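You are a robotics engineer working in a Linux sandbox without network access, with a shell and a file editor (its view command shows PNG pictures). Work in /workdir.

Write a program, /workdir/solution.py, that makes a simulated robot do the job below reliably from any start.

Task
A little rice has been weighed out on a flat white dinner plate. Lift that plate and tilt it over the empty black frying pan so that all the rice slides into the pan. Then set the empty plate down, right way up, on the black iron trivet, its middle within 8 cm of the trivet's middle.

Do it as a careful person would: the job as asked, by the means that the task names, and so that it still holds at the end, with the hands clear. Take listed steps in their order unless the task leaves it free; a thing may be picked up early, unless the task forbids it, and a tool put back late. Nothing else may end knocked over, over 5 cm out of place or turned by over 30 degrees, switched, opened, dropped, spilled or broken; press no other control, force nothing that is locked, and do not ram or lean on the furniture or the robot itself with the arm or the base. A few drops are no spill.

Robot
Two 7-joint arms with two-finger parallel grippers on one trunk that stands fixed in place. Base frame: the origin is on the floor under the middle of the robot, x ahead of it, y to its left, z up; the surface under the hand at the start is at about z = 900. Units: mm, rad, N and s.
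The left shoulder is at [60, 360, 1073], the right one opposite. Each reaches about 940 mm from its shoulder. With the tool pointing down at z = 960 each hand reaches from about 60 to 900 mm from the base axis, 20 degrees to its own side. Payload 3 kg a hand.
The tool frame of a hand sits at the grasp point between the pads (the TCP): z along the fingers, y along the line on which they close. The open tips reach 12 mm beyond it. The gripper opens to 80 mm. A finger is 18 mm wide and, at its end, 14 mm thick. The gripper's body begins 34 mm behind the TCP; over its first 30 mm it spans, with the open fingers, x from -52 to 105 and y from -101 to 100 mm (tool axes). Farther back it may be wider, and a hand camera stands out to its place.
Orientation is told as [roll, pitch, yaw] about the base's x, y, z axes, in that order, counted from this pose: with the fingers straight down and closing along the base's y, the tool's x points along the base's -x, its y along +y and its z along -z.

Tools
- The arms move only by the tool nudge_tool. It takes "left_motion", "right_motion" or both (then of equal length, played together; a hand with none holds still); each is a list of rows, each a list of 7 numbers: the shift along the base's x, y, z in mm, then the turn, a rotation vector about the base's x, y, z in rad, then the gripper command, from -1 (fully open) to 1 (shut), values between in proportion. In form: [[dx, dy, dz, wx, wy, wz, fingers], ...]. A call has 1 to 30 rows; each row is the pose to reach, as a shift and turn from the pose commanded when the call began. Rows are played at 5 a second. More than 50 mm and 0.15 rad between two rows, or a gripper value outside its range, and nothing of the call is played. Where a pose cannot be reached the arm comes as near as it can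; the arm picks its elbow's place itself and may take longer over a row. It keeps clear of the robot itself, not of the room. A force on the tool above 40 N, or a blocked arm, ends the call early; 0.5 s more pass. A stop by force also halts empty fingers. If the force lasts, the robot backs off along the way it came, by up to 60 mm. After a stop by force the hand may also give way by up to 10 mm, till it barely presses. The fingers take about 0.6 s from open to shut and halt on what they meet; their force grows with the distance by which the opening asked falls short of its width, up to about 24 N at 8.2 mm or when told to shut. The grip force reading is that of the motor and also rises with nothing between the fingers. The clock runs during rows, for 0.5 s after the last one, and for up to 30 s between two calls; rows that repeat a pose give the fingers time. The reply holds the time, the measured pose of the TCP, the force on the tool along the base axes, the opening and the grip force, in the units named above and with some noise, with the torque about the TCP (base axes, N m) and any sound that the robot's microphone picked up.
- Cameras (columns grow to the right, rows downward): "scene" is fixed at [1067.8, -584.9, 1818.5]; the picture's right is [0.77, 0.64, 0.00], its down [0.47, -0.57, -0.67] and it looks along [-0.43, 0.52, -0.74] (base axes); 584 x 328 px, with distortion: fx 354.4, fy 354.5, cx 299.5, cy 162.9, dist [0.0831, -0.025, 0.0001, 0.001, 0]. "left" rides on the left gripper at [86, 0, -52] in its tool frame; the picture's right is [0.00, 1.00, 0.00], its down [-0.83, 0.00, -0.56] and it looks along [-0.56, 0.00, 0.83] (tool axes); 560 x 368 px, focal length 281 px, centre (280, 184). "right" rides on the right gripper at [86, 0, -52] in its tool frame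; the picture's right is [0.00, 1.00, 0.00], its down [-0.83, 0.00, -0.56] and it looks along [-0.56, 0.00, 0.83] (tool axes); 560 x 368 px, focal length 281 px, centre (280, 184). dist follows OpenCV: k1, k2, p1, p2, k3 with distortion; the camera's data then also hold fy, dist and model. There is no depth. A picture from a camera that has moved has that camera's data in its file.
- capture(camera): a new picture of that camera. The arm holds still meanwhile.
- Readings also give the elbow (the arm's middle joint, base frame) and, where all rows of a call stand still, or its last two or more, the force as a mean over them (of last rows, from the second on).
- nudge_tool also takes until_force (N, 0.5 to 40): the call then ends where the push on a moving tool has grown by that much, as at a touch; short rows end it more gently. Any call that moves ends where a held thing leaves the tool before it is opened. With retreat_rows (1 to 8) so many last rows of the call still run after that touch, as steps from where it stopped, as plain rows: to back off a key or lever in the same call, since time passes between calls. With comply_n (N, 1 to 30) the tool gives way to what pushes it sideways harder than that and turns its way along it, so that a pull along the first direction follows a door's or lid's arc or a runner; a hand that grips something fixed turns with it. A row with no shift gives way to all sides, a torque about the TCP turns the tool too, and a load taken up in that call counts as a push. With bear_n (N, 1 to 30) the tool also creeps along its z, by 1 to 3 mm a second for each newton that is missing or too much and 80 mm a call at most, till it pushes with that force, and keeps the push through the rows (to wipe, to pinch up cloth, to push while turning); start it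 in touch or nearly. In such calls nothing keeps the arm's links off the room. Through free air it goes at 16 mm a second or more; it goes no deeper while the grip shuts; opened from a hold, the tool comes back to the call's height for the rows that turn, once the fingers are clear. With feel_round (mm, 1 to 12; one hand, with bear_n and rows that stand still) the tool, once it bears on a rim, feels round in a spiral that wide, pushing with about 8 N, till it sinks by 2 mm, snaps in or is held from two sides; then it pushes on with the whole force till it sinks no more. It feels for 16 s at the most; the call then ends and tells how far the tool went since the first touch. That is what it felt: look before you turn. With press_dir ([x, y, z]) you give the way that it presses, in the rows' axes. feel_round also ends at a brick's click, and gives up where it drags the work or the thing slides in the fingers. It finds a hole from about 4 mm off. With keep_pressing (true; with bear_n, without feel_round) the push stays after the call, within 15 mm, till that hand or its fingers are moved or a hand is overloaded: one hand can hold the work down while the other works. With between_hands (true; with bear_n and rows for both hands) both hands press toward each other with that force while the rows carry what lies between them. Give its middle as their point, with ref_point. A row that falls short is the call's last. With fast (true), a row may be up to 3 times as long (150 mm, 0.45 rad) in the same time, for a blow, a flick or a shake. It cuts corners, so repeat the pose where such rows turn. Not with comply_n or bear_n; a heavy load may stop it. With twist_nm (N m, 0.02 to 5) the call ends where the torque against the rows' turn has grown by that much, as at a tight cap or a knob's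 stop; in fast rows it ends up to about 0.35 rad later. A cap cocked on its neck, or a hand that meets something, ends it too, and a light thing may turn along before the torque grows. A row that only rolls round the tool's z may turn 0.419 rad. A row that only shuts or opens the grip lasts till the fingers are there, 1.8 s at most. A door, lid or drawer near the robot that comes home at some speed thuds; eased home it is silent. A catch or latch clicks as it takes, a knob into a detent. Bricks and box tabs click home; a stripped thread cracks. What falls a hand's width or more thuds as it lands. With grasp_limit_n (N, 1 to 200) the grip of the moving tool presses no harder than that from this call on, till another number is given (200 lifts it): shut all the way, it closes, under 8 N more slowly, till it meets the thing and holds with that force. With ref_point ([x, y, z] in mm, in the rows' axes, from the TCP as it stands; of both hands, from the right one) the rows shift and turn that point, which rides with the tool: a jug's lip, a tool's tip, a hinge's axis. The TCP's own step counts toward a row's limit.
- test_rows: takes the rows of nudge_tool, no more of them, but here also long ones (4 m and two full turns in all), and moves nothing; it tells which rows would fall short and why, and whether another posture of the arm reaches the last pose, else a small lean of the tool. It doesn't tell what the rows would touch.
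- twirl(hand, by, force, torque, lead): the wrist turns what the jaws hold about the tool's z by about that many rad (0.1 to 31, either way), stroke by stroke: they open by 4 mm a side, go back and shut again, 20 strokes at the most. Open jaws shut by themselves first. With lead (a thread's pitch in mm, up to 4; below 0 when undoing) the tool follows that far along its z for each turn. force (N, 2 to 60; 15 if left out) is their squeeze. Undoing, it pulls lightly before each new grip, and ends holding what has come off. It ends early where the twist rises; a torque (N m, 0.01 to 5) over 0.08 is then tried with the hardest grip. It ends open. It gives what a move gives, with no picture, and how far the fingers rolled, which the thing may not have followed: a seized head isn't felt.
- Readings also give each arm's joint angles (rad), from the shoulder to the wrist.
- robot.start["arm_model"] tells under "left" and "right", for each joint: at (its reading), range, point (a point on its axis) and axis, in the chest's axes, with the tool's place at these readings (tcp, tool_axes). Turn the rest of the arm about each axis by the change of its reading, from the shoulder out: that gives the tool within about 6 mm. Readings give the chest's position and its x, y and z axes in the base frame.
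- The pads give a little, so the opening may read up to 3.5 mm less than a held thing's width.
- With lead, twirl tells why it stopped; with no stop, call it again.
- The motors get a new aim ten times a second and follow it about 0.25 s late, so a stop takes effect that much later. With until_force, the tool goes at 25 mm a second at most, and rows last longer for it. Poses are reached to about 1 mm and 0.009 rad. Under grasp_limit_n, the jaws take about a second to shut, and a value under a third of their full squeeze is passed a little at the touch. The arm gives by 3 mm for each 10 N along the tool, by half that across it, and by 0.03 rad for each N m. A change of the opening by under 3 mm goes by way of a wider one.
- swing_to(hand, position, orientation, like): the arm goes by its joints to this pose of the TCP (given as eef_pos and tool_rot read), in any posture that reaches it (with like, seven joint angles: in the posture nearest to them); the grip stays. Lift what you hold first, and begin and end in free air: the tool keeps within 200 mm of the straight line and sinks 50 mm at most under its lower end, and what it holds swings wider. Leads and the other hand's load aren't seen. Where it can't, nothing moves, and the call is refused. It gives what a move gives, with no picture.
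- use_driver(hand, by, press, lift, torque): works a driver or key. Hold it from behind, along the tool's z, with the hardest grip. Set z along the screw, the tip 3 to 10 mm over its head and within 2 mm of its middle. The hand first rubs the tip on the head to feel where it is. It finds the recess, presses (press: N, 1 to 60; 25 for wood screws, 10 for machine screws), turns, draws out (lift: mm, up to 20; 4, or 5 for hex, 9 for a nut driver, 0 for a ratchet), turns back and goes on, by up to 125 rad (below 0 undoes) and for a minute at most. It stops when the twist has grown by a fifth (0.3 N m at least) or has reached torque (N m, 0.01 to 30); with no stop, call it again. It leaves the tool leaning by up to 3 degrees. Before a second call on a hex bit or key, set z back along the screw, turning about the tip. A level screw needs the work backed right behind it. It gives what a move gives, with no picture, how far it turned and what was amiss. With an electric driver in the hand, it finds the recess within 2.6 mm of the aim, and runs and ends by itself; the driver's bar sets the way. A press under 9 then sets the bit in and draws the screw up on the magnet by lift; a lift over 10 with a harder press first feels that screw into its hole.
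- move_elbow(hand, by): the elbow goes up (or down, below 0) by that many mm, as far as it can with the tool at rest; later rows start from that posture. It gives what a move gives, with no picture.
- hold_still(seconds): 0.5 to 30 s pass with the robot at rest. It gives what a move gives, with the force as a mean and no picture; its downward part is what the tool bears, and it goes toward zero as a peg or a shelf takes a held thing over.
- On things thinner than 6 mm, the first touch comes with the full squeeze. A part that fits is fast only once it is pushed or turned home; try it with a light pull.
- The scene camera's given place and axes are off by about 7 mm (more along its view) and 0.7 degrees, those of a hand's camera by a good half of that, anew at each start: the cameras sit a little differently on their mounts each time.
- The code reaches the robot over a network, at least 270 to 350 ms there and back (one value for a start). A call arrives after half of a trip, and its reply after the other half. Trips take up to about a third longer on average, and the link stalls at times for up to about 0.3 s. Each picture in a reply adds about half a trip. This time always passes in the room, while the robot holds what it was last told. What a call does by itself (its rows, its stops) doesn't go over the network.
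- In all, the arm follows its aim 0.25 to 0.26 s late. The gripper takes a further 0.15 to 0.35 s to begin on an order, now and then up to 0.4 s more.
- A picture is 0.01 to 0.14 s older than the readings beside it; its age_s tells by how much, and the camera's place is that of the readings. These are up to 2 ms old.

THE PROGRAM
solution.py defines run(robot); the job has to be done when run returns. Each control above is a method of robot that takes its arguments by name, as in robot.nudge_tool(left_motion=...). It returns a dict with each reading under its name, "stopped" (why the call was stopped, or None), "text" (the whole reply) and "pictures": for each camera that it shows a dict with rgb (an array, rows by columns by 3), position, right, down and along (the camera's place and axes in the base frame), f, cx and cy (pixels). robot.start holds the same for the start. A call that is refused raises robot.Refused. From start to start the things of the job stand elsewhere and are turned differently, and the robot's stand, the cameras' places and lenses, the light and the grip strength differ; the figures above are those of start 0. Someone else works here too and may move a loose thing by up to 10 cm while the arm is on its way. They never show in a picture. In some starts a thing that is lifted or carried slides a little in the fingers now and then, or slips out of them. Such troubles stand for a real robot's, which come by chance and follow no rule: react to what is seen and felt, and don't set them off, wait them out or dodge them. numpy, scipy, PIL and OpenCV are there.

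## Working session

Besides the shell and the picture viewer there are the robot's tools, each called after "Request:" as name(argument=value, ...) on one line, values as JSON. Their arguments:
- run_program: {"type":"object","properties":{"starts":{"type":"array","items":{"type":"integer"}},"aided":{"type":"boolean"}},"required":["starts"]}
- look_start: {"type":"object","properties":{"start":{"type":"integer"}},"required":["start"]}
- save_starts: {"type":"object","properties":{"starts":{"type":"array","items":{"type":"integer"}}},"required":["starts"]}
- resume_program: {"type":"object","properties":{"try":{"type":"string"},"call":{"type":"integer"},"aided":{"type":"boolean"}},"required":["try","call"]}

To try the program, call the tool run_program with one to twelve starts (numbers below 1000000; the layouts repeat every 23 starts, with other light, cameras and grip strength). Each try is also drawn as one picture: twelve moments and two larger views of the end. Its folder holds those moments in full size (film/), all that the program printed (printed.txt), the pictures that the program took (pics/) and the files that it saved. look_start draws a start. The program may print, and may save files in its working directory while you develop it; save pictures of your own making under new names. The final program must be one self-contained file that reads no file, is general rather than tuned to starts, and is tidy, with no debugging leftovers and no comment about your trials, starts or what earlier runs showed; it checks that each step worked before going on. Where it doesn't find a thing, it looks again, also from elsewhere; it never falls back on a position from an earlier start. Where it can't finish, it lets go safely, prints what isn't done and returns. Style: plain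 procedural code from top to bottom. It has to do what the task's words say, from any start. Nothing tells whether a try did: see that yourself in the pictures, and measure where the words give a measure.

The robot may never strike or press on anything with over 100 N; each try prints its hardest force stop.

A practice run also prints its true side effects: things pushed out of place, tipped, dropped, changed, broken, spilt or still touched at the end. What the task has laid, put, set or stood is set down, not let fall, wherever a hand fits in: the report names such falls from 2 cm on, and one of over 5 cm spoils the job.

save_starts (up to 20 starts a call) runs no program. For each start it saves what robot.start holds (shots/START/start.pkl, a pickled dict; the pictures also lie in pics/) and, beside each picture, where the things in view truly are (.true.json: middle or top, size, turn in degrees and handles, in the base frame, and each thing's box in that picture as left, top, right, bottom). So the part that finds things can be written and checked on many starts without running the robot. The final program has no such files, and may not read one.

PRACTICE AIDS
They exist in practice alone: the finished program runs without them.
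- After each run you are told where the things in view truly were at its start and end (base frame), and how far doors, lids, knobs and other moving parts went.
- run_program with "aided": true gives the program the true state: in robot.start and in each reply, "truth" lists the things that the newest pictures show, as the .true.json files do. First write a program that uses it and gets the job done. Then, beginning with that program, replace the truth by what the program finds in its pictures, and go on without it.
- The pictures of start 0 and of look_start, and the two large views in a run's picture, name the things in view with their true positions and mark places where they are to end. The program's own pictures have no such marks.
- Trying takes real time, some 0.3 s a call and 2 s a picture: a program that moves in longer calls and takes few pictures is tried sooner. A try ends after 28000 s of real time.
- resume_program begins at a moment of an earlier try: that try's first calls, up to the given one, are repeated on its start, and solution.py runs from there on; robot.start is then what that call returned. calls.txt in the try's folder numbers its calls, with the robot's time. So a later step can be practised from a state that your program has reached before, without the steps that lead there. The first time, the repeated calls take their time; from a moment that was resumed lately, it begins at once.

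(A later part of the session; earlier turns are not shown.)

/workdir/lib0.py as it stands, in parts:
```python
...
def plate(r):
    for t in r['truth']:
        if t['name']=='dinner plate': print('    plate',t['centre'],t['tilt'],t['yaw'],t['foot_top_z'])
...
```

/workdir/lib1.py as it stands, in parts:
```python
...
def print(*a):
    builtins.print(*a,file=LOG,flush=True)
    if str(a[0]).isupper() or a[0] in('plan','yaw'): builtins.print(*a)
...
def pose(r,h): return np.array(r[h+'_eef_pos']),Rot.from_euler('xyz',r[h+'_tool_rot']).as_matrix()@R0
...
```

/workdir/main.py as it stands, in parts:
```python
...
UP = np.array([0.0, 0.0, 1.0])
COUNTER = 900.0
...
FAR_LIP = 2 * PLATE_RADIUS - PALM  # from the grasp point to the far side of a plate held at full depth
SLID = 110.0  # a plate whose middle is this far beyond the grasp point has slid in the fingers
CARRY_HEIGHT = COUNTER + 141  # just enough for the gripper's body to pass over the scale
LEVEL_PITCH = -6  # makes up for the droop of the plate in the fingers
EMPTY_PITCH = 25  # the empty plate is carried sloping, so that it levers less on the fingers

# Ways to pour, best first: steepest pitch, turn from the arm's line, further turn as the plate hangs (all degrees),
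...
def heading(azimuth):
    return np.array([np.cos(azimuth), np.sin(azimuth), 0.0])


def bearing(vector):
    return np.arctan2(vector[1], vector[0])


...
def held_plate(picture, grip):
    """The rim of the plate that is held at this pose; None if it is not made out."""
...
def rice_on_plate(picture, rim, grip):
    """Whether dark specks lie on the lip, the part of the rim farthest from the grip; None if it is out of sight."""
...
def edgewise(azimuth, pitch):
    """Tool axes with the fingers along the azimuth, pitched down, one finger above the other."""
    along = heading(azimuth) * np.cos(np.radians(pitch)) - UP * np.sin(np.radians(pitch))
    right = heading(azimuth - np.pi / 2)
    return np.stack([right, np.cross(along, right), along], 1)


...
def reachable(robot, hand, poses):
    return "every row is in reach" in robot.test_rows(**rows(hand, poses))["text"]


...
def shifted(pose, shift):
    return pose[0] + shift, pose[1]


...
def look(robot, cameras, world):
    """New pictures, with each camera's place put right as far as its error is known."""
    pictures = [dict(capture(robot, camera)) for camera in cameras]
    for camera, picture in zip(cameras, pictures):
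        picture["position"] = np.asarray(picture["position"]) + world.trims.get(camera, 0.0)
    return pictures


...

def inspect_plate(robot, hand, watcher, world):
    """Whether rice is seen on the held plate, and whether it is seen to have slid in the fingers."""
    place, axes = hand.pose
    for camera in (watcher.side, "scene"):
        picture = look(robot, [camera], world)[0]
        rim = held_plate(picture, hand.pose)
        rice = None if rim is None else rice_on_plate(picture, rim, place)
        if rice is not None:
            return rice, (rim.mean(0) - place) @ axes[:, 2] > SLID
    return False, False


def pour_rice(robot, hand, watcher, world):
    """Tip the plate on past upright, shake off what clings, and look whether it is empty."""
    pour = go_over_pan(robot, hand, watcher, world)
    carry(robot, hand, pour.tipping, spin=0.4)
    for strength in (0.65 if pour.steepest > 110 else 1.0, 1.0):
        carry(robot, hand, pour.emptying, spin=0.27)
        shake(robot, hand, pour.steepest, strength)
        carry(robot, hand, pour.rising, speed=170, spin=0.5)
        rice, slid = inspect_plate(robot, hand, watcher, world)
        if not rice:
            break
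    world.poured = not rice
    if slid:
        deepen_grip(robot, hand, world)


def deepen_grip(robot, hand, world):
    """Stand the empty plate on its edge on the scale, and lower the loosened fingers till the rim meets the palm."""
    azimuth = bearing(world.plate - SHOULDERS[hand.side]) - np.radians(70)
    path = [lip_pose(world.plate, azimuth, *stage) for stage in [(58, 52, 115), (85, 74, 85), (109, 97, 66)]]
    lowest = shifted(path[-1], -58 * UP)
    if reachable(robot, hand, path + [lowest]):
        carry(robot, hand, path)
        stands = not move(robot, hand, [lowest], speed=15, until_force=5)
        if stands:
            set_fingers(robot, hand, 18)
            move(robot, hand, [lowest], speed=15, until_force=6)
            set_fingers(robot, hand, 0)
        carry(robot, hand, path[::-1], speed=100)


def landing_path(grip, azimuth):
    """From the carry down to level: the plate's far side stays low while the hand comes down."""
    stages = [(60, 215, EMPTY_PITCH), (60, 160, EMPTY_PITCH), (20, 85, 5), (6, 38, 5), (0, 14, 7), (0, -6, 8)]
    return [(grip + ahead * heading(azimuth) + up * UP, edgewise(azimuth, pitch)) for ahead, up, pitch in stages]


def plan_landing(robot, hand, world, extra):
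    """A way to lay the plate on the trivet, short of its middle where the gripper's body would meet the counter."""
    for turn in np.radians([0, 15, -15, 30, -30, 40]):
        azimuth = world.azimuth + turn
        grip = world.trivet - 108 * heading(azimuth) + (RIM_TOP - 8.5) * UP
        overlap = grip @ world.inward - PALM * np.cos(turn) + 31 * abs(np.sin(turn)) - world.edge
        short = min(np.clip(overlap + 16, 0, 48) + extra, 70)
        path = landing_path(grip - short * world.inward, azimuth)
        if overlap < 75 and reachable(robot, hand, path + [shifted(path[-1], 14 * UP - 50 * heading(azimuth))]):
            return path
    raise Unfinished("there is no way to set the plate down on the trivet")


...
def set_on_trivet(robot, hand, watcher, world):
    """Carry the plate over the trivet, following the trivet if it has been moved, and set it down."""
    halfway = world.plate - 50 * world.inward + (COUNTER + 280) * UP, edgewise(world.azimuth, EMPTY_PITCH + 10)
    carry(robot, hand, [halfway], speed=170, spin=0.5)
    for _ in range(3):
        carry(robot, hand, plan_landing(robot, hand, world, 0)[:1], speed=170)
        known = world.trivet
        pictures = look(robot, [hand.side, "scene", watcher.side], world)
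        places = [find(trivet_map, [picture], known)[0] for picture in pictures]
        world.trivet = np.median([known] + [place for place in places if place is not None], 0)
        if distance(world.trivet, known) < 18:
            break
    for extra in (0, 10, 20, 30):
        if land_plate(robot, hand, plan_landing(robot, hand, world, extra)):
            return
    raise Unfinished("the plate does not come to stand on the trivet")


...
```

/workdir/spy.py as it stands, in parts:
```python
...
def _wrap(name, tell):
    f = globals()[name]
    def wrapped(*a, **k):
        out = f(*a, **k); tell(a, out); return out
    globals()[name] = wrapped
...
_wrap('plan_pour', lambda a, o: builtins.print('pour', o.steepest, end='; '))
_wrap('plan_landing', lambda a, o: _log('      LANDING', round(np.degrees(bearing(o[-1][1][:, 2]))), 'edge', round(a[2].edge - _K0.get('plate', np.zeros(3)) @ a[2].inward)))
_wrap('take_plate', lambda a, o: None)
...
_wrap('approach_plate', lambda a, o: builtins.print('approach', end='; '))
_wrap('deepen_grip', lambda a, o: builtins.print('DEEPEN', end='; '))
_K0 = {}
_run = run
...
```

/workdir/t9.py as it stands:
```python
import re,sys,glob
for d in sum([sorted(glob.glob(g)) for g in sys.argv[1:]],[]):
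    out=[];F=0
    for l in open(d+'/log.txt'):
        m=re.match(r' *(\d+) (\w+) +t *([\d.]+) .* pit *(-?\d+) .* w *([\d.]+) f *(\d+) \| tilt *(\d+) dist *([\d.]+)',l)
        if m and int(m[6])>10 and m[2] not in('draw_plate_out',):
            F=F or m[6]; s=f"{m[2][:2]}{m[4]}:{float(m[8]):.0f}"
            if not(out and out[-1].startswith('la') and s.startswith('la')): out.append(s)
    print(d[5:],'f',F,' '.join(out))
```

```bash
cd /workdir && cut -c1-170 runs/029_start122/log.txt | grep -v "find\|lying\|edge" | tail -45; python3 t9.py 'runs/027_*' 'runs/029_*'
```

```text
      joints [-0.5 -0.8  0.7  2.5  1.3  0.9  0.3]
  3 measure_plate    t 12.1 [ 504.  155. 1190.] pit  45 Fz  0.4 T-0.01 w80.1 f  0 | tilt  0 dist 333.6 side-85
  7 approach_plate   t 16.8 [583. 189. 952.] pit  12 Fz  0.3 T 0.03 w15.8 f  0 | tilt  0 dist 161.1 side -5
 10 draw_plate_out   t 20.6 [614. 157. 943.] pit  12 Fz -0.3 T 0.01 w15.8 f  0 | tilt  0 dist 116.0 side -5
 11 draw_plate_out   t 22.2 [614. 158. 942.] pit  12 Fz -0.2 T-0.02 w 2.6 f 21 | tilt  1 dist 115.9 side -5
 12 draw_plate_out   t 24.8 [594. 220. 943.] pit  12 Fz -0.4 T 0.01 w 2.6 f 21 | tilt  1 dist 115.3 side -5
 13 grip_deep        t 26.7 [594. 220. 943.] pit  12 Fz  0.1 T-0.01 w17.7 f  0 | tilt  0 dist 115.4 side -5
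 14 grip_deep        t 28.1 [595. 218. 936.] pit   3 Fz  0.3 T 0.03 w17.7 f  0 | tilt  0 dist 112.9 side -5
 15 grip_deep        t 30.4 [606. 208. 934.] pit   3 Fz -0.8 T-0.04 w17.7 f  0 | tilt  0 dist 100.1 side -4 stopped in row 6 (left hand): the force on the tool changed by
 16 grip_deep        t 32.3 [605. 208. 933.] pit   4 Fz  0.3 T-0.50 w 9.1 f 21 | tilt  2 dist 100.6 side -4
 17 take_plate       t 35.0 [606. 208. 973.] pit  -3 Fz -6.5 T-0.69 w10.7 f 21 | tilt 11 dist 109.8 side -4
 18 take_plate       t 37.6 [ 606.  208. 1040.] pit  -6 Fz -6.2 T-0.70 w11.2 f 21 | tilt  9 dist 109.9 side -3
      HELD (9, 107)
      test: left hand would fall short: row 8, 9, 10 (row 8: the arm is stretched; short by 27.0 mm and 0.157 rad; no clear posture reaches the last pose from here; it do
      test: left hand would fall short: row 8, 9, 10 (row 8: the arm is stretched; short by 32.0 mm and 0.209 rad; another posture of the arm reaches the last pose)
      test: left hand would fall short: row 8, 9, 10 (row 8: the arm is stretched; short by 9.0 mm and 0.052 rad; another posture of the arm reaches the last pose)
      test: left hand would fall short: row 8, 9 (row 8: the arm is stretched; short by 6.0 mm and 0.035 rad; another posture of the arm reaches the last pose)
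 25 go_over_pan      t 43.2 [ 566.   78. 1041.] pit  -6 Fz -6.2 T-0.58 w14.2 f 21 | tilt 16 dist 111.6 side -3
      HELD (16, 109)
 27 go_over_pan      t 47.0 [ 525.  -52. 1041.] pit  -6 Fz -6.2 T-0.64 w14.3 f 21 | tilt 18 dist 114.8 side -3
      HELD (18, 109)
 29 pour_rice        t 51.7 [ 502. -123. 1118.] pit  45 Fz -6.1 T-0.42 w 7.4 f 22 | tilt 52 dist 117.0 side -2
 30 pour_rice        t 59.2 [ 447. -276. 1183.] pit 106 Fz -6.0 T 0.15 w 1.9 f 21 | tilt 93 dist 121.0 side -2
 31 pour_rice        t 62.0 [ 383. -289. 1172.] pit 122 Fz -5.3 T 0.30 w 2.1 f 21 | tilt108 dist 123.6 side  2
 32 pour_rice        t 67.1 [ 500. -132. 1183.] pit  58 Fz -6.2 T-0.43 w 2.7 f 21 | tilt 52 dist 123.2 side  0
      HELD (50, 121)
      RICE False
 35 deepen_grip      t 74.4 [ 671.  156. 1202.] pit  97 Fz -6.5 T 0.02 w 2.0 f 21 | tilt 85 dist 123.2 side  1
 36 settle           t 78.7 [ 670.  156. 1173.] pit  97 Fz -4.1 T 0.04 w 2.0 f 21 | tilt 84 dist 123.3 side  1 stopped in row 17 (left hand): the force on the tool change
 37 settle           t 80.2 [ 670.  156. 1173.] pit  97 Fz -5.7 T 0.00 w 2.0 f 21 | tilt 85 dist 123.4 side  1
 38 settle           t 81.7 [ 671.  156. 1173.] pit  97 Fz -6.4 T 0.02 w 2.0 f 21 | tilt 84 dist 123.3 side  1 stopped in row 3 (left hand): the force on the tool changed
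 39 settle           t 83.1 [ 671.  156. 1173.] pit  97 Fz -6.9 T 0.00 w 2.0 f 21 | tilt 85 dist 123.4 side  1
 40 settle           t 84.5 [ 671.  156. 1173.] pit  97 Fz -5.8 T 0.01 w 2.0 f 21 | tilt 85 dist 123.4 side  1 stopped in row 3 (left hand): the force on the tool changed
 41 settle           t 86.0 [ 671.  156. 1173.] pit  97 Fz -6.4 T-0.01 w 2.0 f 21 | tilt 85 dist 123.4 side  1
 42 deepen_grip      t 89.6 [ 636.  284. 1198.] pit  58 Fz -5.7 T-0.38 w 2.4 f 21 | tilt 52 dist 123.2 side  0
 43 set_on_trivet    t 93.5 [ 640.  174. 1181.] pit  35 Fz -5.2 T-0.52 w 6.8 f 21 | tilt 42 dist 124.4 side  2
 45 set_on_trivet    t 97.3 [ 864.  344. 1149.] pit  25 Fz -6.0 T-0.59 w 8.5 f 21 | tilt 37 dist 123.7 side  1
 50 land_plate       t102.3 [ 850.  372. 1021.] pit   4 Fz -2.3 T-0.12 w 2.2 f 21 | tilt 26 dist 141.4 side  2
 51 land_plate       t107.0 [835. 386. 949.] pit   7 Fz -2.0 T-0.05 w 0.6 f 21 | tilt  2 dist 142.7 side  2
 52 settle           t108.9 [835. 387. 944.] pit   7 Fz  0.0 T-0.06 w 0.5 f 21 | tilt  0 dist 142.3 side  2 stopped in row 5 (left hand): the force on the tool changed by
 53 settle           t110.4 [835. 387. 944.] pit   7 Fz  0.0 T-0.04 w 0.5 f 21 | tilt  0 dist 142.3 side  2
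 54 withdraw         t112.4 [835. 387. 944.] pit   7 Fz -0.3 T-0.01 w18.4 f  0 | tilt  0 dist 142.3 side  2
 55 withdraw         t114.6 [800. 422. 952.] pit   7 Fz  0.3 T 0.01 w18.4 f  0 | tilt  0 dist 192.1 side  1
 57 withdraw         t117.8 [ 790.  432. 1052.] pit   7 Fz -0.5 T 0.01 w18.4 f  0 | tilt  0 dist 238.5 side  2
 58 plate_on_trivet  t120.7 [ 721.  375. 1189.] pit  45 Fz  0.4 T 0.00 w79.9 f  0 | tilt  0 dist 346.4 side-87
027_start120 f 28 gr4:100 ta-3:100 ta-6:100 go-6:100 go-6:100 po45:100 po104:100 po104:101 po25:103 se25:103 se25:103 la5:103 se7:104 se7:104 se8:104 se8:104 se8:104 se8:104
027_start121 f 45 gr4:101 ta-3:101 ta-6:101 go-6:101 go-6:101 po45:100 po104:101 po104:101 po25:102 se25:102 se25:102 la5:101 se8:102 se8:102 se8:102 se8:102
027_start122 f 20 gr4:101 ta-3:109 ta-6:109 go-6:110 go-6:110 po45:112 po90:112 po90:118 po25:125 se25:240 gr3:100 ta-3:109 ta-6:133 ch-6:133 pu-6:169 gr4:100 ta-3:108 ta-5:107 se25:108 se25:108 la5:110 se7:112 se7:112 se8:112 se7:112 se8:112 se8:112
027_start123 f 22 gr4:99 ta-3:107 ta-6:107 go-6:108 go-5:108 po45:109 po104:109 po104:111 po25:112 se25:112 se25:112 la5:112 se7:113 se7:113 se8:113 se8:113 se8:113 se8:113
027_start124 f 28 gr4:100 ta-3:100 ta-6:99 go-6:100 go-6:100 po45:101 po104:100 po104:101 po25:102 se25:102 se25:102 la5:101 se8:101 se8:101 se7:101 se8:102 se8:102 se8:102
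027_start125 f 21 gr4:100 ta-2:108 ta-5:108 go-5:108 go-5:109 po45:111 po100:111 po100:113 po25:114 po100:116 po100:115 po100:118 po25:119 se25:118 se25:119 se25:118 se25:119 se25:118 se25:119 se25:119 pu-6:119 pu3:121 se4:121 se4:121
027_start126 f 27 gr4:100 ta-3:107 ta-6:108 go-6:107 go-6:107 po45:107 po104:108 po104:110 po25:110 se25:110 se25:110 la5:110 se8:111 se8:111
027_start127 f 37 gr4:100 ta-3:100 ta-6:100 go-6:102 go-6:101 po45:101 po104:101 po104:101 po25:102 se25:102 se25:102 la5:107 se7:107 se8:107
027_start128 f 28 gr4:101 ta-3:101 ta-6:102 go-6:101 go-6:101 po45:102 po104:107 po104:108 po25:108 se25:109 se25:108 la5:109 se8:110 se8:110
027_start129 f 44 gr4:101 ta-3:101 ta-6:104 go-6:105 go-6:107 po45:108 po104:114 po104:115 po25:115 po103:115 po104:115 po104:115 po25:126 se25:127 se25:127 la5:127 se7:127 se7:127
027_start130 f 38 gr4:100 ta-3:101 ta-6:100 go-6:100 go-6:100 po45:101 po104:101 po104:101 po25:102 se25:101 se25:102 la5:102 se7:102 se8:102
027_start131 f 35 gr4:101 ta-3:101 ta-6:102 go-6:101 go-6:101 po45:102 po100:102 po100:103 po25:103 se25:103 se25:104 la5:104 se7:104 se7:104 se8:104 se8:104
029_start120 f 28 gr4:100 ta-3:100 ta-6:100 go-6:99 go-6:100 po45:100 po122:101 po122:101 po58:102 se35:102 se25:101 la5:102 se8:102 se8:102 se8:102 se8:102 se8:102 se8:102
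029_start122 f 21 gr4:101 ta-3:110 ta-6:110 go-6:112 go-6:115 po45:117 po106:121 po122:124 po58:123 de97:123 se97:123 se97:123 se97:123 se97:123 se97:123 se97:123 de58:123 se35:124 se25:124 la4:141 se7:142 se7:142
029_start125 f 21 gr4:100 ta-2:108 ta-5:108 go-5:108 go-5:109 po45:110 po122:111 po122:111 po58:112 de97:112 se97:112 se97:112 se97:111 se97:111 se97:111 se97:111 de58:112 se35:113 se25:113 la5:113 se7:115 se8:115
029_start126 f 27 gr4:101 ta-3:108 ta-6:108 go-6:109 go-6:108 po45:109 po122:109 po122:109 po58:110 de97:110 se97:110 se97:110 se97:110 se97:110 se97:110 se97:110 de58:110 se35:110 se25:110 la5:110 se8:111 se8:111 se8:111 se8:111
029_start129 f 44 gr4:101 ta-3:101 ta-6:100 go-6:107 go-6:107 po45:107 po122:107 po122:107 po58:108 po122:107 po122:107 sh122:108 po58:119 de97:123 se97:124 se97:124 se97:124 se97:124 se97:124 se97:124 de58:123 se35:123 se25:123 la6:123 se7:124 se7:124
029_start135 f 43 gr4:100 ta-3:99 ta-6:100 go-6:100 go-6:100 po45:100 po114:100 po122:100 po58:101 po119:101 po122:101 sh122:101 po58:102 se35:101 se25:101 la5:102 se7:102 se8:102
```

```bash
cd /workdir && cut -c1-190 runs/027_start122/log.txt | grep -v "find\|lying\|edge" | head -120
```

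```text
  1 swing            t  7.8 [ 413. -618. 1343.] pit  90 Fz -0.8 T 0.02 w80.2 f  0 | tilt  0 dist 859.7 side-597
      joints [ 0.6 -0.5 -1.   1.6 -0.1  1.9 -1.7]
  2 swing            t 10.5 [ 505.  156. 1190.] pit  45 Fz  0.5 T 0.01 w80.1 f  0 | tilt  0 dist 333.4 side-84
      joints [-0.5 -0.8  0.7  2.5  1.3  0.9  0.3]
  3 measure_plate    t 11.9 [ 505.  156. 1190.] pit  45 Fz  0.4 T-0.01 w80.1 f  0 | tilt  0 dist 333.5 side-85
  7 approach_plate   t 16.8 [583. 189. 952.] pit  12 Fz  0.3 T 0.04 w15.8 f  0 | tilt  0 dist 161.0 side -4
 10 draw_plate_out   t 20.5 [614. 157. 943.] pit  12 Fz -0.3 T-0.01 w15.8 f  0 | tilt  0 dist 115.6 side -5
 11 draw_plate_out   t 22.2 [614. 157. 943.] pit  12 Fz  0.6 T-0.04 w 2.6 f 21 | tilt  1 dist 115.7 side -5
 12 draw_plate_out   t 24.8 [593. 220. 943.] pit  12 Fz  0.4 T 0.00 w 2.6 f 20 | tilt  1 dist 115.9 side -5
 13 grip_deep        t 26.7 [594. 220. 943.] pit  12 Fz -0.3 T 0.01 w17.8 f  0 | tilt  0 dist 115.2 side -4
 14 grip_deep        t 28.1 [596. 218. 936.] pit   3 Fz  0.5 T-0.02 w17.8 f  0 | tilt  0 dist 111.9 side -4
 15 grip_deep        t 30.4 [606. 208. 934.] pit   3 Fz -0.6 T 0.01 w17.8 f  0 | tilt  0 dist 100.1 side -4 stopped in row 6 (left hand): the force on the tool changed by as much as was aske
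 16 grip_deep        t 32.3 [605. 209. 933.] pit   4 Fz  0.3 T-0.50 w 8.8 f 20 | tilt  1 dist 100.6 side -4
 17 take_plate       t 35.0 [606. 208. 973.] pit  -3 Fz -6.5 T-0.62 w10.7 f 21 | tilt 11 dist 109.0 side -2
 18 take_plate       t 37.6 [ 606.  208. 1040.] pit  -6 Fz -6.2 T-0.70 w11.2 f 21 | tilt  8 dist 108.9 side -3
      HELD (8, 109)
      test: left hand would fall short: row 5, 6 (row 5: the arm is stretched; short by 102.0 mm and 0.349 rad; no clear posture reaches the last pose from here)
      test: left hand would fall short: row 5, 6 (row 5: the arm is stretched; short by 82.0 mm and 0.279 rad; no clear posture reaches the last pose from here; it does wit
      test: left hand would fall short: row 5, 6 (row 5: the arm is stretched; short by 49.0 mm and 0.157 rad; no clear posture reaches the last pose from here; it does wit
      test: left hand would fall short: row 5, 6 (row 5: the arm is stretched; short by 20.0 mm and 0.052 rad; no clear posture reaches the last pose from here; it does wit
 25 go_over_pan      t 43.0 [ 551.   81. 1041.] pit  -6 Fz -6.2 T-0.60 w12.6 f 21 | tilt 12 dist 110.4 side -3
      HELD (12, 114)
 27 go_over_pan      t 46.5 [ 494.  -47. 1041.] pit  -6 Fz -6.9 T-0.66 w12.6 f 21 | tilt 12 dist 110.4 side -3
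      HELD (12, 119)
 29 pour_rice        t 51.5 [ 478. -120. 1118.] pit  45 Fz -6.4 T-0.42 w 8.0 f 21 | tilt 51 dist 112.4 side -3
 30 pour_rice        t 56.5 [ 453. -235. 1173.] pit  90 Fz -5.3 T-0.06 w 3.1 f 21 | tilt 81 dist 112.4 side -3
 31 pour_rice        t 59.1 [ 453. -235. 1172.] pit  90 Fz -6.8 T-0.03 w 2.7 f 21 | tilt 81 dist 117.6 side -3
 32 pour_rice        t 63.2 [ 485.  -91. 1155.] pit  25 Fz -6.9 T-0.55 w 9.1 f 21 | tilt 38 dist 124.8 side -3
      HELD (38, 130)
      RICE False
 36 set_on_trivet    t 68.5 [ 632.  162. 1162.] pit  25 Fz -0.7 T-0.01 w 0.0 f 17 | tilt  0 dist 239.8 side -6 heard: click stopped in row 14 (left hand): the held thing left the tool; the c
 37 withdraw         t 70.6 [ 632.  163. 1162.] pit  25 Fz  0.4 T 0.03 w18.0 f  0 | tilt  0 dist 239.3 side -5
 38 withdraw         t 72.8 [ 602.  197. 1184.] pit  25 Fz -0.2 T-0.02 w18.0 f  0 | tilt  0 dist 275.6 side -5
 40 withdraw         t 75.2 [ 593.  208. 1285.] pit  25 Fz  0.1 T 0.03 w18.0 f  0 | tilt  0 dist 374.7 side -5
 41 measure_plate    t 77.5 [ 478.  210. 1190.] pit  45 Fz  0.3 T-0.01 w80.2 f  0 | tilt  0 dist 338.4 side-76
 45 approach_plate   t 82.3 [561. 230. 952.] pit  12 Fz  0.1 T 0.02 w16.2 f  0 | tilt  0 dist 160.0 side -4
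 48 draw_plate_out   t 86.1 [592. 198. 942.] pit  12 Fz -0.4 T 0.03 w16.2 f  0 | tilt  0 dist 115.1 side -4
 49 draw_plate_out   t 87.9 [591. 199. 941.] pit  12 Fz  0.0 T-0.04 w 2.8 f 21 | tilt  0 dist 115.2 side -4
 50 draw_plate_out   t 89.2 [587. 213. 941.] pit  12 Fz -0.3 T 0.02 w 2.8 f 21 | tilt  0 dist 115.4 side -4
 51 grip_deep        t 91.1 [587. 213. 942.] pit  12 Fz  0.4 T-0.01 w18.0 f  0 | tilt  0 dist 115.6 side -4
 52 grip_deep        t 92.5 [588. 212. 934.] pit   3 Fz  0.9 T-0.01 w18.0 f  0 | tilt  0 dist 112.7 side -3
 53 grip_deep        t 94.6 [600. 199. 932.] pit   3 Fz -0.2 T 0.00 w18.0 f  0 | tilt  0 dist 100.2 side -4
 54 grip_deep        t 96.5 [601. 199. 933.] pit   3 Fz  5.6 T-0.29 w10.2 f 21 | tilt  0 dist  99.7 side -4
 55 take_plate       t 99.1 [601. 198. 971.] pit  -3 Fz -5.4 T-0.59 w10.2 f 21 | tilt 10 dist 109.3 side -3
 56 take_plate       t101.8 [ 602.  200. 1040.] pit  -6 Fz -4.5 T-0.42 w10.0 f 21 | tilt 29 dist 132.7 side -1
      HELD (28, 144)
 58 check_level      t104.2 [ 602.  200. 1040.] pit  -6 Fz -5.1 T-0.36 w 9.9 f 21 | tilt 29 dist 132.6 side -1
 59 put_back         t106.7 [ 601.  198. 1021.] pit  -6 Fz -0.1 T 0.00 w 0.0 f 17 | tilt  0 dist 169.4 side -1 stopped in row 6 (left hand): the held thing left the tool; the commanded pose 
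 60 withdraw         t108.5 [ 600.  198. 1021.] pit  -6 Fz -0.1 T 0.04 w18.1 f  0 | tilt  0 dist 169.4 side -1
 61 withdraw         t110.7 [ 566.  234. 1019.] pit  -6 Fz -0.1 T-0.01 w18.1 f  0 | tilt  0 dist 212.2 side -1
 63 withdraw         t113.1 [ 555.  244. 1118.] pit  -6 Fz -0.5 T-0.01 w18.1 f  0 | tilt  0 dist 279.9 side -1
 64 measure_plate    t116.4 [ 470.  203. 1190.] pit  45 Fz -0.4 T 0.06 w80.2 f  0 | tilt  0 dist 364.0 side-89
 68 approach_plate   t121.4 [588. 208. 951.] pit  12 Fz  0.3 T-0.01 w16.2 f  0 | tilt  0 dist 159.4 side -3
 71 draw_plate_out   t125.1 [618. 177. 942.] pit  12 Fz  1.2 T-0.01 w16.2 f  0 | tilt  0 dist 115.4 side -4
 72 draw_plate_out   t127.0 [618. 177. 942.] pit  12 Fz  0.3 T-0.07 w 2.7 f 21 | tilt  1 dist 116.3 side -5
 73 draw_plate_out   t129.2 [602. 227. 942.] pit  12 Fz -0.1 T-0.03 w 2.7 f 21 | tilt  1 dist 115.6 side -5
 74 grip_deep        t131.1 [602. 228. 942.] pit  12 Fz -0.3 T 0.03 w17.5 f  0 | tilt  0 dist 115.4 side -4
 75 grip_deep        t132.5 [604. 226. 935.] pit   3 Fz  0.1 T 0.01 w17.5 f  0 | tilt  0 dist 113.2 side -4
 76 grip_deep        t134.9 [614. 214. 932.] pit   3 Fz -0.5 T 0.01 w17.5 f  0 | tilt  0 dist 100.0 side -4 stopped in row 6 (left hand): the force on the tool changed by as much as was aske
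 77 grip_deep        t136.8 [614. 215. 932.] pit   4 Fz  1.9 T-0.44 w 8.6 f 22 | tilt  3 dist  99.9 side -4
 78 take_plate       t139.4 [614. 215. 972.] pit  -3 Fz -6.3 T-0.66 w11.1 f 21 | tilt  9 dist 107.7 side -2
 79 take_plate       t142.1 [ 614.  215. 1040.] pit  -5 Fz -6.4 T-0.65 w11.3 f 21 | tilt  8 dist 107.4 side -1
      HELD (8, 107)
 83 set_on_trivet    t147.2 [ 647.  181. 1160.] pit  25 Fz -6.8 T-0.42 w 9.8 f 21 | tilt 35 dist 108.5 side -2
 85 set_on_trivet    t150.7 [ 857.  343. 1148.] pit  25 Fz -6.6 T-0.52 w 9.8 f 21 | tilt 35 dist 107.6 side -1
 89 land_plate       t155.5 [ 829.  373. 1019.] pit   5 Fz -5.8 T-0.60 w11.4 f 21 | tilt 20 dist 109.7 side -2
 90 land_plate       t159.4 [815. 386. 949.] pit   7 Fz -4.7 T-0.38 w 4.6 f 21 | tilt  3 dist 112.1 side -2
 91 settle           t161.7 [814. 386. 938.] pit   7 Fz -2.6 T-0.40 w 3.4 f 21 | tilt  0 dist 111.7 side -2 stopped in row 7 (left hand): the force on the tool changed by as much as was aske
 92 settle           t163.2 [814. 386. 938.] pit   7 Fz -4.5 T-0.37 w 3.4 f 21 | tilt  0 dist 111.6 side -2
 93 settle           t164.6 [814. 386. 938.] pit   8 Fz -2.5 T-0.42 w 3.4 f 21 | tilt  0 dist 111.7 side -2 stopped in row 3 (left hand): the force on the tool changed by as much as was aske
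 94 settle           t166.1 [814. 386. 938.] pit   7 Fz -3.5 T-0.38 w 3.4 f 21 | tilt  0 dist 111.7 side -2
 95 settle           t167.4 [815. 386. 938.] pit   8 Fz -2.4 T-0.37 w 3.1 f 21 | tilt  0 dist 111.5 side -2 stopped in row 3 (left hand): the force on the tool changed by as much as was aske
 96 settle           t168.9 [815. 386. 938.] pit   8 Fz -2.9 T-0.38 w 3.1 f 21 | tilt  0 dist 111.6 side -2
 97 withdraw         t170.7 [815. 386. 938.] pit   8 Fz  0.3 T-0.03 w18.2 f  0 | tilt  0 dist 111.7 side -2
 98 withdraw         t172.9 [780. 421. 947.] pit   8 Fz  0.3 T 0.04 w18.2 f  0 | tilt  0 dist 161.6 side -2
100 withdraw         t175.3 [ 769.  432. 1047.] pit   8 Fz -0.1 T 0.02 w18.2 f  0 | tilt  0 dist 211.2 side -2
101 plate_on_trivet  t178.2 [ 694.  381. 1190.] pit  45 Fz  0.1 T 0.03 w80.0 f  0 | tilt  0 dist 335.9 side-90
```

```bash
cd /workdir && cp main.py main_032.py && python3 - <<'EOF'
s=open('main.py').read()
def rep(a,b):
    global s
    assert s.count(a)==1,(a,s.count(a))
    s=s.replace(a,b)
rep('''SLID = 110.0  # a plate whose middle is this far beyond the grasp point has slid in the fingers
''','')
rep('''EMPTY_PITCH = 25  # the empty plate is carried sloping, so that it levers less on the fingers
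''','''EMPTY_PITCHES = (52, 40, 25)  # the empty plate is carried as steep as reach allows: it levers less on the fingers
''')
a=s.index('def inspect_plate'); b=s.index('def pour_rice')
s=s[:a]+'''def rice_seen(robot, hand, watcher, world):
    """Whether rice is seen on the held plate."""
    for camera in (watcher.side, "scene"):
        picture = look(robot, [camera], world)[0]
        rim = held_plate(picture, hand.pose)
        rice = None if rim is None else rice_on_plate(picture, rim, hand.pose[0])
        if rice is not None:
            return rice
    return False


'''+s[b:]
rep('''        rice, slid = inspect_plate(robot, hand, watcher, world)
        if not rice:
            break
    world.poured = not rice
    if slid:
        deepen_grip(robot, hand, world)
''','''        world.poured = not rice_seen(robot, hand, watcher, world)
        if world.poured:
            return
''')
a=s.index('def deepen_grip'); b=s.index('def landing_path')
s=s[:a]+s[b:]
rep('''def landing_path(grip, azimuth):
    """From the carry down to level: the plate's far side stays low while the hand comes down."""
    stages = [(60, 215, EMPTY_PITCH), (60, 160, EMPTY_PITCH), (20, 85, 5), (6, 38, 5), (0, 14, 7), (0, -6, 8)]
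''','''def landing_path(grip, azimuth, slope):
    """From the carry at this pitch down to level: the plate's far side stays low while the hand comes down."""
    stages = [(20 + 1.6 * slope, 165 + 2 * slope, slope), (60, 160, 25), (20, 85, 5), (6, 38, 5), (0, 14, 7), (0, -6, 8)]
''')
rep('''        path = landing_path(grip - short * world.inward, azimuth)
        if overlap < 75 and reachable(robot, hand, path + [shifted(path[-1], 14 * UP - 50 * heading(azimuth))]):
            return path
''','''        for slope in EMPTY_PITCHES:
            path = landing_path(grip - short * world.inward, azimuth, slope)
            if overlap < 75 and reachable(robot, hand, path + [shifted(path[-1], 14 * UP - 50 * heading(azimuth))]):
                return path
''')
rep('''(COUNTER + 280) * UP, edgewise(world.azimuth, EMPTY_PITCH + 10)''','''(COUNTER + 300) * UP, edgewise(world.azimuth, EMPTY_PITCHES[0])''')
rep('''    stages = [(20 + 1.6 * slope, 165 + 2 * slope, slope), (60, 160, 25), (20, 85, 5), (6, 38, 5), (0, 14, 7), (0, -6, 8)]
''','''    carried = 20 + 1.6 * slope, 165 + 2 * slope, slope
    stages = [carried, (60, 160, 25), (20, 85, 5), (6, 38, 5), (0, 14, 7), (0, -6, 8)]
''')
open('main.py','w').write(s)
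t=open('spy.py').read()
t=t.replace("_wrap('deepen_grip', lambda a, o: builtins.print('DEEPEN', end='; '))\n","")
t=t.replace("round(np.degrees(bearing(o[-1][1][:, 2]))), 'edge'","round(np.degrees(bearing(o[-1][1][:, 2]))), 'slope', round(np.degrees(np.arcsin(-o[0][1][2, 2]))), 'edge'")
open('spy.py','w').write(t)
EOF
awk 'length>120' main.py; cat main.py spy.py > solution.py; python3 -c "import ast;ast.parse(open('solution.py').read())"; wc -l main.py; grep -h "se[t]_on_trivet\|land_plate" runs/029_*/log.txt | cut -c1-130
```

```text
784 main.py
 33 set_on_trivet    t 69.8 [ 475.  185. 1180.] pit  35 Fz -6.8 T-0.45 w 6.4 f 28 | tilt 24 dist 101.6 side  1
 38 set_on_trivet    t 74.8 [ 489.  403. 1150.] pit  25 Fz -7.1 T-0.60 w 6.8 f 28 | tilt 15 dist 101.4 side  1
 46 land_plate       t 80.5 [ 453.  386. 1020.] pit   5 Fz -6.0 T-0.66 w 8.6 f 28 | tilt  1 dist 101.7 side  1
 47 land_plate       t 84.3 [437. 376. 949.] pit   7 Fz -5.8 T-0.62 w 7.8 f 28 | tilt  2 dist 101.8 side  1
 43 set_on_trivet    t 93.5 [ 640.  174. 1181.] pit  35 Fz -5.2 T-0.52 w 6.8 f 21 | tilt 42 dist 124.4 side  2
 45 set_on_trivet    t 97.3 [ 864.  344. 1149.] pit  25 Fz -6.0 T-0.59 w 8.5 f 21 | tilt 37 dist 123.7 side  1
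 50 land_plate       t102.3 [ 850.  372. 1021.] pit   4 Fz -2.3 T-0.12 w 2.2 f 21 | tilt 26 dist 141.4 side  2
 51 land_plate       t107.0 [835. 386. 949.] pit   7 Fz -2.0 T-0.05 w 0.6 f 21 | tilt  2 dist 142.7 side  2
 39 set_on_trivet    t 90.4 [ 668.  207. 1180.] pit  35 Fz -5.6 T-0.48 w 7.1 f 21 | tilt 39 dist 112.7 side  2
 41 set_on_trivet    t 94.7 [ 872.  368. 1150.] pit  25 Fz -5.3 T-0.53 w 8.5 f 21 | tilt 33 dist 112.8 side  2
 46 land_plate       t100.0 [ 847.  386. 1020.] pit   5 Fz -5.0 T-0.61 w10.9 f 21 | tilt 20 dist 112.7 side  2
 47 land_plate       t103.8 [833. 400. 949.] pit   7 Fz -4.3 T-0.39 w 4.5 f 21 | tilt  3 dist 114.4 side  1
 39 set_on_trivet    t 89.4 [ 606.  210. 1181.] pit  35 Fz -6.2 T-0.54 w 4.0 f 27 | tilt 30 dist 109.7 side -2
 41 set_on_trivet    t 93.0 [ 822.  361. 1148.] pit  25 Fz -6.5 T-0.59 w 5.4 f 28 | tilt 24 dist 109.7 side -2
 46 land_plate       t 97.8 [ 801.  395. 1020.] pit   5 Fz -6.7 T-0.61 w 7.4 f 28 | tilt 10 dist 110.0 side -2
 47 land_plate       t101.8 [787. 410. 949.] pit   7 Fz -5.3 T-0.42 w 4.5 f 27 | tilt  3 dist 111.2 side -1
 44 set_on_trivet    t110.3 [ 607.  206. 1180.] pit  35 Fz -6.4 T-0.61 w 2.0 f 44 | tilt 27 dist 123.4 side -1
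 46 set_on_trivet    t115.0 [ 837.  369. 1148.] pit  25 Fz -6.6 T-0.71 w 2.0 f 44 | tilt 17 dist 123.4 side -1
 51 land_plate       t120.5 [ 814.  404. 1018.] pit   6 Fz -6.9 T-0.74 w 2.0 f 44 | tilt  2 dist 123.3 side -1
 52 land_plate       t124.4 [801. 420. 948.] pit   7 Fz -6.2 T-0.74 w 2.0 f 44 | tilt  1 dist 123.8 side -1
 37 set_on_trivet    t 87.6 [ 645.  182. 1181.] pit  35 Fz -5.9 T-0.62 w 5.5 f 43 | tilt 19 dist 101.1 side  4
 39 set_on_trivet    t 91.0 [ 830.  325. 1149.] pit  25 Fz -6.0 T-0.59 w 5.6 f 42 | tilt 10 dist 101.4 side  5
 44 land_plate       t 95.9 [ 805.  368. 1019.] pit   5 Fz -6.0 T-0.62 w 6.2 f 43 | tilt  8 dist 101.8 side  4
 45 land_plate       t 99.8 [791. 382. 948.] pit   7 Fz -6.7 T-0.61 w 6.2 f 42 | tilt  6 dist 101.4 side  4
```

Request:
run_program(starts=[122,125,140,141,142,143,144,145,146,147,148,149], aided=true)

```text
start 122: the program ran to its end; ended at 97 s after 55 calls; force stops 0; side effects: dinner plate broken; dinner plate was dropped, not set down; picture: runs/033_start122/film.png
truly, at the start (base frame, mm): dinner plate middle [699.0, 79.0, 930.0], turned -135.0 degrees; frying pan middle [390.0, -280.0, 943.0], turned 143.0 degrees; trivet top [896.0, 312.0, 918.0], turned 116.0 degrees; kitchen scale middle [686.0, 92.0, 909.0], turned -135.0 degrees
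truly, at the end (base frame, mm): dinner plate middle [-12122.0, -23302.0, -60012.0], turned -84.0 degrees; frying pan middle [390.0, -280.0, 943.0], turned 143.0 degrees; trivet top [896.0, 312.0, 918.0], turned 116.0 degrees; kitchen scale tare button middle [585.0, 115.0, 919.0], slid to -0.0 (shut 0.0, open 2.0); kitchen scale middle [684.0, 90.0, 909.0], turned -136.0 degrees
truly, parts that move: kitchen scale tare button slides from 0 (shut) to 2 (open) mm: -0 at the start, -0 to -0 on the way, -0 at the end; left crockery cupboard door turns from 0 (shut) to 108 (open) degrees: 0 at the start, 0 to 0 on the way, 0 at the end
approach; pour 122; rice False; Taking the plate anew: the plate slipped out of the fingers.
Not done: setting the plate on the trivet, because the plate is not seen lying near the counter's edge.

start 125: the program ran to its end; ended at 102 s after 49 calls; force stops 0; side effects: none; picture: runs/033_start125/film.png
truly, at the start (base frame, mm): dinner plate middle [734.0, 115.0, 930.0], turned -135.0 degrees; frying pan middle [614.0, -246.0, 943.0], turned -45.0 degrees; trivet top [919.0, 325.0, 918.0], turned -131.0 degrees; chilli middle [856.0, -106.0, 939.0], turned 25.0 degrees
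truly, at the end (base frame, mm): dinner plate middle [916.0, 315.0, 930.0], turned -142.0 degrees; frying pan middle [614.0, -246.0, 943.0], turned -45.0 degrees; trivet top [919.0, 325.0, 918.0], turned -131.0 degrees; kitchen scale middle [721.0, 127.0, 909.0], turned -135.0 degrees
truly, parts that move: kitchen scale tare button slides from 0 (shut) to 2 (open) mm: -0 at the start, -0 to -0 on the way, -0 at the end; left crockery cupboard door turns from 0 (shut) to 108 (open) degrees: 0 at the start, 0 to 0 on the way, 0 at the end
approach; pour 122; rice False; Done.

start 140: the program ran to its end; ended at 109 s after 51 calls; force stops 0; side effects: none; picture: runs/033_start140/film.png
truly, at the start (base frame, mm): dinner plate middle [663.0, 115.0, 930.0], turned -135.0 degrees; frying pan middle [462.0, -305.0, 943.0], turned -63.0 degrees; trivet top [868.0, 313.0, 918.0], turned 45.0 degrees; kitchen scale middle [651.0, 127.0, 909.0], turned -135.0 degrees; chilli middle [785.0, -106.0, 939.0], turned 25.0 degrees
truly, at the end (base frame, mm): dinner plate middle [846.0, 320.0, 930.0], turned -135.0 degrees; frying pan middle [462.0, -305.0, 943.0], turned -63.0 degrees; trivet top [868.0, 313.0, 918.0], turned 45.0 degrees; trivet middle [868.0, 313.0, 909.0], turned 45.0 degrees; kitchen scale tare button middle [551.0, 149.0, 919.0], slid to -0.0 (shut 0.0, open 2.0); kitchen scale middle [651.0, 127.0, 909.0], turned -135.0 degrees
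truly, parts that move: kitchen scale tare button slides from 0 (shut) to 2 (open) mm: -0 at the start, -0 to -0 on the way, -0 at the end; left crockery cupboard door turns from 0 (shut) to 108 (open) degrees: 0 at the start, 0 to 0 on the way, 0 at the end
approach; pour 122; rice False; Done.

start 141: the program ran to its end; ended at 99 s after 49 calls; force stops 0; side effects: none; picture: runs/033_start141/film.png
truly, at the start (base frame, mm): dinner plate middle [663.0, 115.0, 930.0], turned -135.0 degrees; frying pan middle [426.0, -225.0, 943.0], turned -136.0 degrees; trivet top [900.0, 390.0, 918.0], turned 127.0 degrees; kitchen scale middle [651.0, 127.0, 909.0], turned -135.0 degrees
truly, at the end (base frame, mm): dinner plate middle [919.0, 376.0, 930.0], turned -131.0 degrees; frying pan middle [426.0, -225.0, 943.0], turned -136.0 degrees; trivet top [900.0, 390.0, 918.0], turned 127.0 degrees; trivet middle [900.0, 390.0, 909.0], turned 127.0 degrees; kitchen scale middle [651.0, 127.0, 909.0], turned -135.0 degrees
truly, parts that move: kitchen scale tare button slides from 0 (shut) to 2 (open) mm: -0 at the start, -0 to -0 on the way, -0 at the end; left crockery cupboard door turns from 0 (shut) to 108 (open) degrees: 0 at the start, 0 to 0 on the way, 0 at the end
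approach; pour 122; rice False; Done.

start 142: the program ran to its end; ended at 104 s after 53 calls; force stops 0; side effects: none; picture: runs/033_start142/film.png
truly, at the start (base frame, mm): dinner plate middle [663.0, 115.0, 930.0], turned -135.0 degrees; frying pan middle [432.0, -195.0, 943.0], turned 134.0 degrees; trivet top [905.0, 331.0, 918.0], turned -14.0 degrees; kitchen scale middle [651.0, 127.0, 909.0], turned -135.0 degrees
truly, at the end (base frame, mm): dinner plate middle [882.0, 354.0, 930.0], turned -136.0 degrees; frying pan middle [432.0, -195.0, 943.0], turned 134.0 degrees; trivet top [905.0, 331.0, 918.0], turned -14.0 degrees; trivet middle [905.0, 331.0, 909.0], turned -14.0 degrees; kitchen scale middle [651.0, 127.0, 909.0], turned -135.0 degrees; kitchen scale tare button middle [551.0, 149.0, 919.0], slid to -0.0 (shut 0.0, open 2.0)
truly, parts that move: left crockery cupboard door turns from 0 (shut) to 108 (open) degrees: 0 at the start, 0 to 0 on the way, 0 at the end; kitchen scale tare button slides from 0 (shut) to 2 (open) mm: -0 at the start, -0 to -0 on the way, -0 at the end
approach; pour 122; rice False; Done.

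start 143: the program ran to its end; ended at 115 s after 65 calls; force stops 0; side effects: none; picture: runs/033_start143/film.png
truly, at the start (base frame, mm): dinner plate middle [588.0, 150.0, 930.0], turned -90.0 degrees; frying pan middle [739.0, -326.0, 943.0], turned -6.0 degrees; trivet top [532.0, 426.0, 918.0], turned -102.0 degrees; kitchen scale middle [570.0, 150.0, 909.0], turned -90.0 degrees; trivet middle [532.0, 426.0, 909.0], turned -102.0 degrees
truly, at the end (base frame, mm): dinner plate middle [528.0, 429.0, 930.0], turned -75.0 degrees; frying pan middle [739.0, -326.0, 943.0], turned -6.0 degrees; trivet top [532.0, 426.0, 918.0], turned -102.0 degrees; trivet middle [532.0, 426.0, 909.0], turned -102.0 degrees; kitchen scale tare button middle [484.0, 95.0, 919.0], slid to -0.0 (shut 0.0, open 2.0); kitchen scale middle [570.0, 150.0, 909.0], turned -90.0 degrees
truly, parts that move: kitchen scale tare button slides from 0 (shut) to 2 (open) mm: -0 at the start, -0 to -0 on the way, -0 at the end; left crockery cupboard door turns from 0 (shut) to 108 (open) degrees: 0 at the start, 0 to 0 on the way, 0 at the end
approach; pour 122; rice None; rice False; Done.

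start 144: the program ran to its end; ended at 103 s after 49 calls; force stops 0; side effects: none; picture: runs/033_start144/film.png
truly, at the start (base frame, mm): dinner plate middle [663.0, 115.0, 930.0], turned -135.0 degrees; frying pan middle [543.0, -246.0, 943.0], turned -45.0 degrees; trivet top [940.0, 354.0, 918.0], turned -157.0 degrees; kitchen scale middle [651.0, 127.0, 909.0], turned -135.0 degrees
truly, at the end (base frame, mm): dinner plate middle [915.0, 378.0, 930.0], turned -132.0 degrees; frying pan middle [543.0, -246.0, 943.0], turned -45.0 degrees; trivet top [940.0, 354.0, 918.0], turned -157.0 degrees; trivet middle [940.0, 354.0, 909.0], turned -157.0 degrees; kitchen scale middle [651.0, 127.0, 909.0], turned -135.0 degrees
truly, parts that move: kitchen scale tare button slides from 0 (shut) to 2 (open) mm: -0 at the start, -0 to -0 on the way, -0 at the end; left crockery cupboard door turns from 0 (shut) to 108 (open) degrees: 0 at the start, 0 to 0 on the way, 0 at the end
approach; pour 122; rice False; Done.

start 145: the program ran to its end; ended at 106 s after 52 calls; force stops 0; side effects: none; picture: runs/033_start145/film.png
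truly, at the start (base frame, mm): dinner plate middle [699.0, 79.0, 930.0], turned -135.0 degrees; frying pan middle [390.0, -280.0, 943.0], turned 143.0 degrees; trivet top [896.0, 312.0, 918.0], turned 116.0 degrees; kitchen scale tare button middle [586.0, 114.0, 919.0], slid to -0.0 (shut 0.0, open 2.0); kitchen scale middle [686.0, 92.0, 909.0], turned -135.0 degrees
truly, at the end (base frame, mm): dinner plate middle [896.0, 305.0, 930.0], turned -136.0 degrees; frying pan middle [390.0, -280.0, 943.0], turned 143.0 degrees; trivet top [896.0, 312.0, 918.0], turned 116.0 degrees; trivet middle [896.0, 312.0, 909.0], turned 116.0 degrees; kitchen scale tare button middle [586.0, 114.0, 919.0], slid to -0.0 (shut 0.0, open 2.0); kitchen scale middle [686.0, 92.0, 909.0], turned -135.0 degrees
truly, parts that move: kitchen scale tare button slides from 0 (shut) to 2 (open) mm: -0 at the start, -0 to -0 on the way, -0 at the end; left crockery cupboard door turns from 0 (shut) to 108 (open) degrees: 0 at the start, 0 to 0 on the way, 0 at the end
approach; pour 122; rice False; Done.

start 146: the program ran to its end; ended at 118 s after 59 calls; force stops 0; side effects: none; picture: runs/033_start146/film.png
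truly, at the start (base frame, mm): dinner plate middle [699.0, 150.0, 930.0], turned -135.0 degrees; frying pan middle [528.0, -230.0, 943.0], turned -32.0 degrees; trivet top [937.0, 421.0, 918.0], turned 91.0 degrees; chilli middle [820.0, -71.0, 939.0], turned 25.0 degrees; kitchen scale tare button middle [586.0, 185.0, 919.0], slid to -0.0 (shut 0.0, open 2.0)
truly, at the end (base frame, mm): dinner plate middle [928.0, 414.0, 930.0], turned -135.0 degrees; frying pan middle [528.0, -230.0, 943.0], turned -32.0 degrees; trivet top [937.0, 421.0, 918.0], turned 91.0 degrees; trivet middle [937.0, 421.0, 909.0], turned 91.0 degrees; kitchen scale middle [686.0, 163.0, 909.0], turned -135.0 degrees
truly, parts that move: kitchen scale tare button slides from 0 (shut) to 2 (open) mm: -0 at the start, -0 to -0 on the way, -0 at the end; left crockery cupboard door turns from 0 (shut) to 108 (open) degrees: 0 at the start, 0 to 0 on the way, 0 at the end; top pan unit pan drawer slides from 0 (shut) to 475 (open) mm: 0 at the start, 0 to 0 on the way, 0 at the end
approach; pour 122; rice False; Done.

start 147: the program ran to its end; ended at 98 s after 48 calls; force stops 0; side effects: none; picture: runs/033_start147/film.png
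truly, at the start (base frame, mm): dinner plate middle [663.0, 115.0, 930.0], turned -135.0 degrees; frying pan middle [543.0, -246.0, 943.0], turned -45.0 degrees; trivet top [905.0, 362.0, 918.0], turned -15.0 degrees; chilli middle [785.0, -106.0, 939.0], turned 25.0 degrees; kitchen scale middle [651.0, 127.0, 909.0], turned -135.0 degrees
truly, at the end (base frame, mm): dinner plate middle [896.0, 378.0, 930.0], turned -136.0 degrees; frying pan middle [543.0, -246.0, 943.0], turned -45.0 degrees; trivet top [905.0, 362.0, 918.0], turned -15.0 degrees; trivet middle [905.0, 362.0, 909.0], turned -15.0 degrees; kitchen scale middle [651.0, 127.0, 909.0], turned -135.0 degrees
truly, parts that move: kitchen scale tare button slides from 0 (shut) to 2 (open) mm: -0 at the start, -0 to -0 on the way, -0 at the end; left crockery cupboard door turns from 0 (shut) to 108 (open) degrees: 0 at the start, 0 to 0 on the way, 0 at the end
approach; pour 122; rice False; Done.

start 148: the program ran to its end; ended at 101 s after 49 calls; force stops 0; side effects: none; picture: runs/033_start148/film.png
truly, at the start (base frame, mm): dinner plate middle [734.0, 115.0, 930.0], turned -135.0 degrees; frying pan middle [614.0, -246.0, 943.0], turned -45.0 degrees; trivet top [919.0, 325.0, 918.0], turned -131.0 degrees
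truly, at the end (base frame, mm): dinner plate middle [932.0, 316.0, 930.0], turned -135.0 degrees; frying pan middle [614.0, -246.0, 943.0], turned -45.0 degrees; trivet top [919.0, 325.0, 918.0], turned -132.0 degrees; trivet middle [919.0, 325.0, 909.0], turned -132.0 degrees; kitchen scale tare button middle [622.0, 149.0, 919.0], slid to -0.0 (shut 0.0, open 2.0); kitchen scale middle [722.0, 127.0, 909.0], turned -135.0 degrees
truly, parts that move: kitchen scale tare button slides from 0 (shut) to 2 (open) mm: -0 at the start, -0 to -0 on the way, -0 at the end; left crockery cupboard door turns from 0 (shut) to 108 (open) degrees: 0 at the start, 0 to 0 on the way, 0 at the end
approach; pour 122; rice False; Done.

start 149: the program ran to its end; ended at 119 s after 57 calls; force stops 0; side effects: none; picture: runs/033_start149/film.png
truly, at the start (base frame, mm): dinner plate middle [663.0, 115.0, 930.0], turned -135.0 degrees; frying pan middle [439.0, -207.0, 943.0], turned -66.0 degrees; trivet top [882.0, 317.0, 918.0], turned 2.0 degrees; chilli middle [785.0, -106.0, 939.0], turned 25.0 degrees; kitchen scale middle [651.0, 127.0, 909.0], turned -135.0 degrees
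truly, at the end (base frame, mm): dinner plate middle [864.0, 330.0, 930.0], turned -135.0 degrees; frying pan middle [439.0, -207.0, 943.0], turned -66.0 degrees; trivet top [882.0, 317.0, 918.0], turned 2.0 degrees; trivet middle [882.0, 317.0, 909.0], turned 2.0 degrees; kitchen scale middle [651.0, 127.0, 909.0], turned -135.0 degrees
truly, parts that move: kitchen scale tare button slides from 0 (shut) to 2 (open) mm: -0 at the start, -0 to -0 on the way, -0 at the end; left crockery cupboard door turns from 0 (shut) to 108 (open) degrees: 0 at the start, 0 to 0 on the way, 0 at the end
approach; pour 122; rice False; Done.
```

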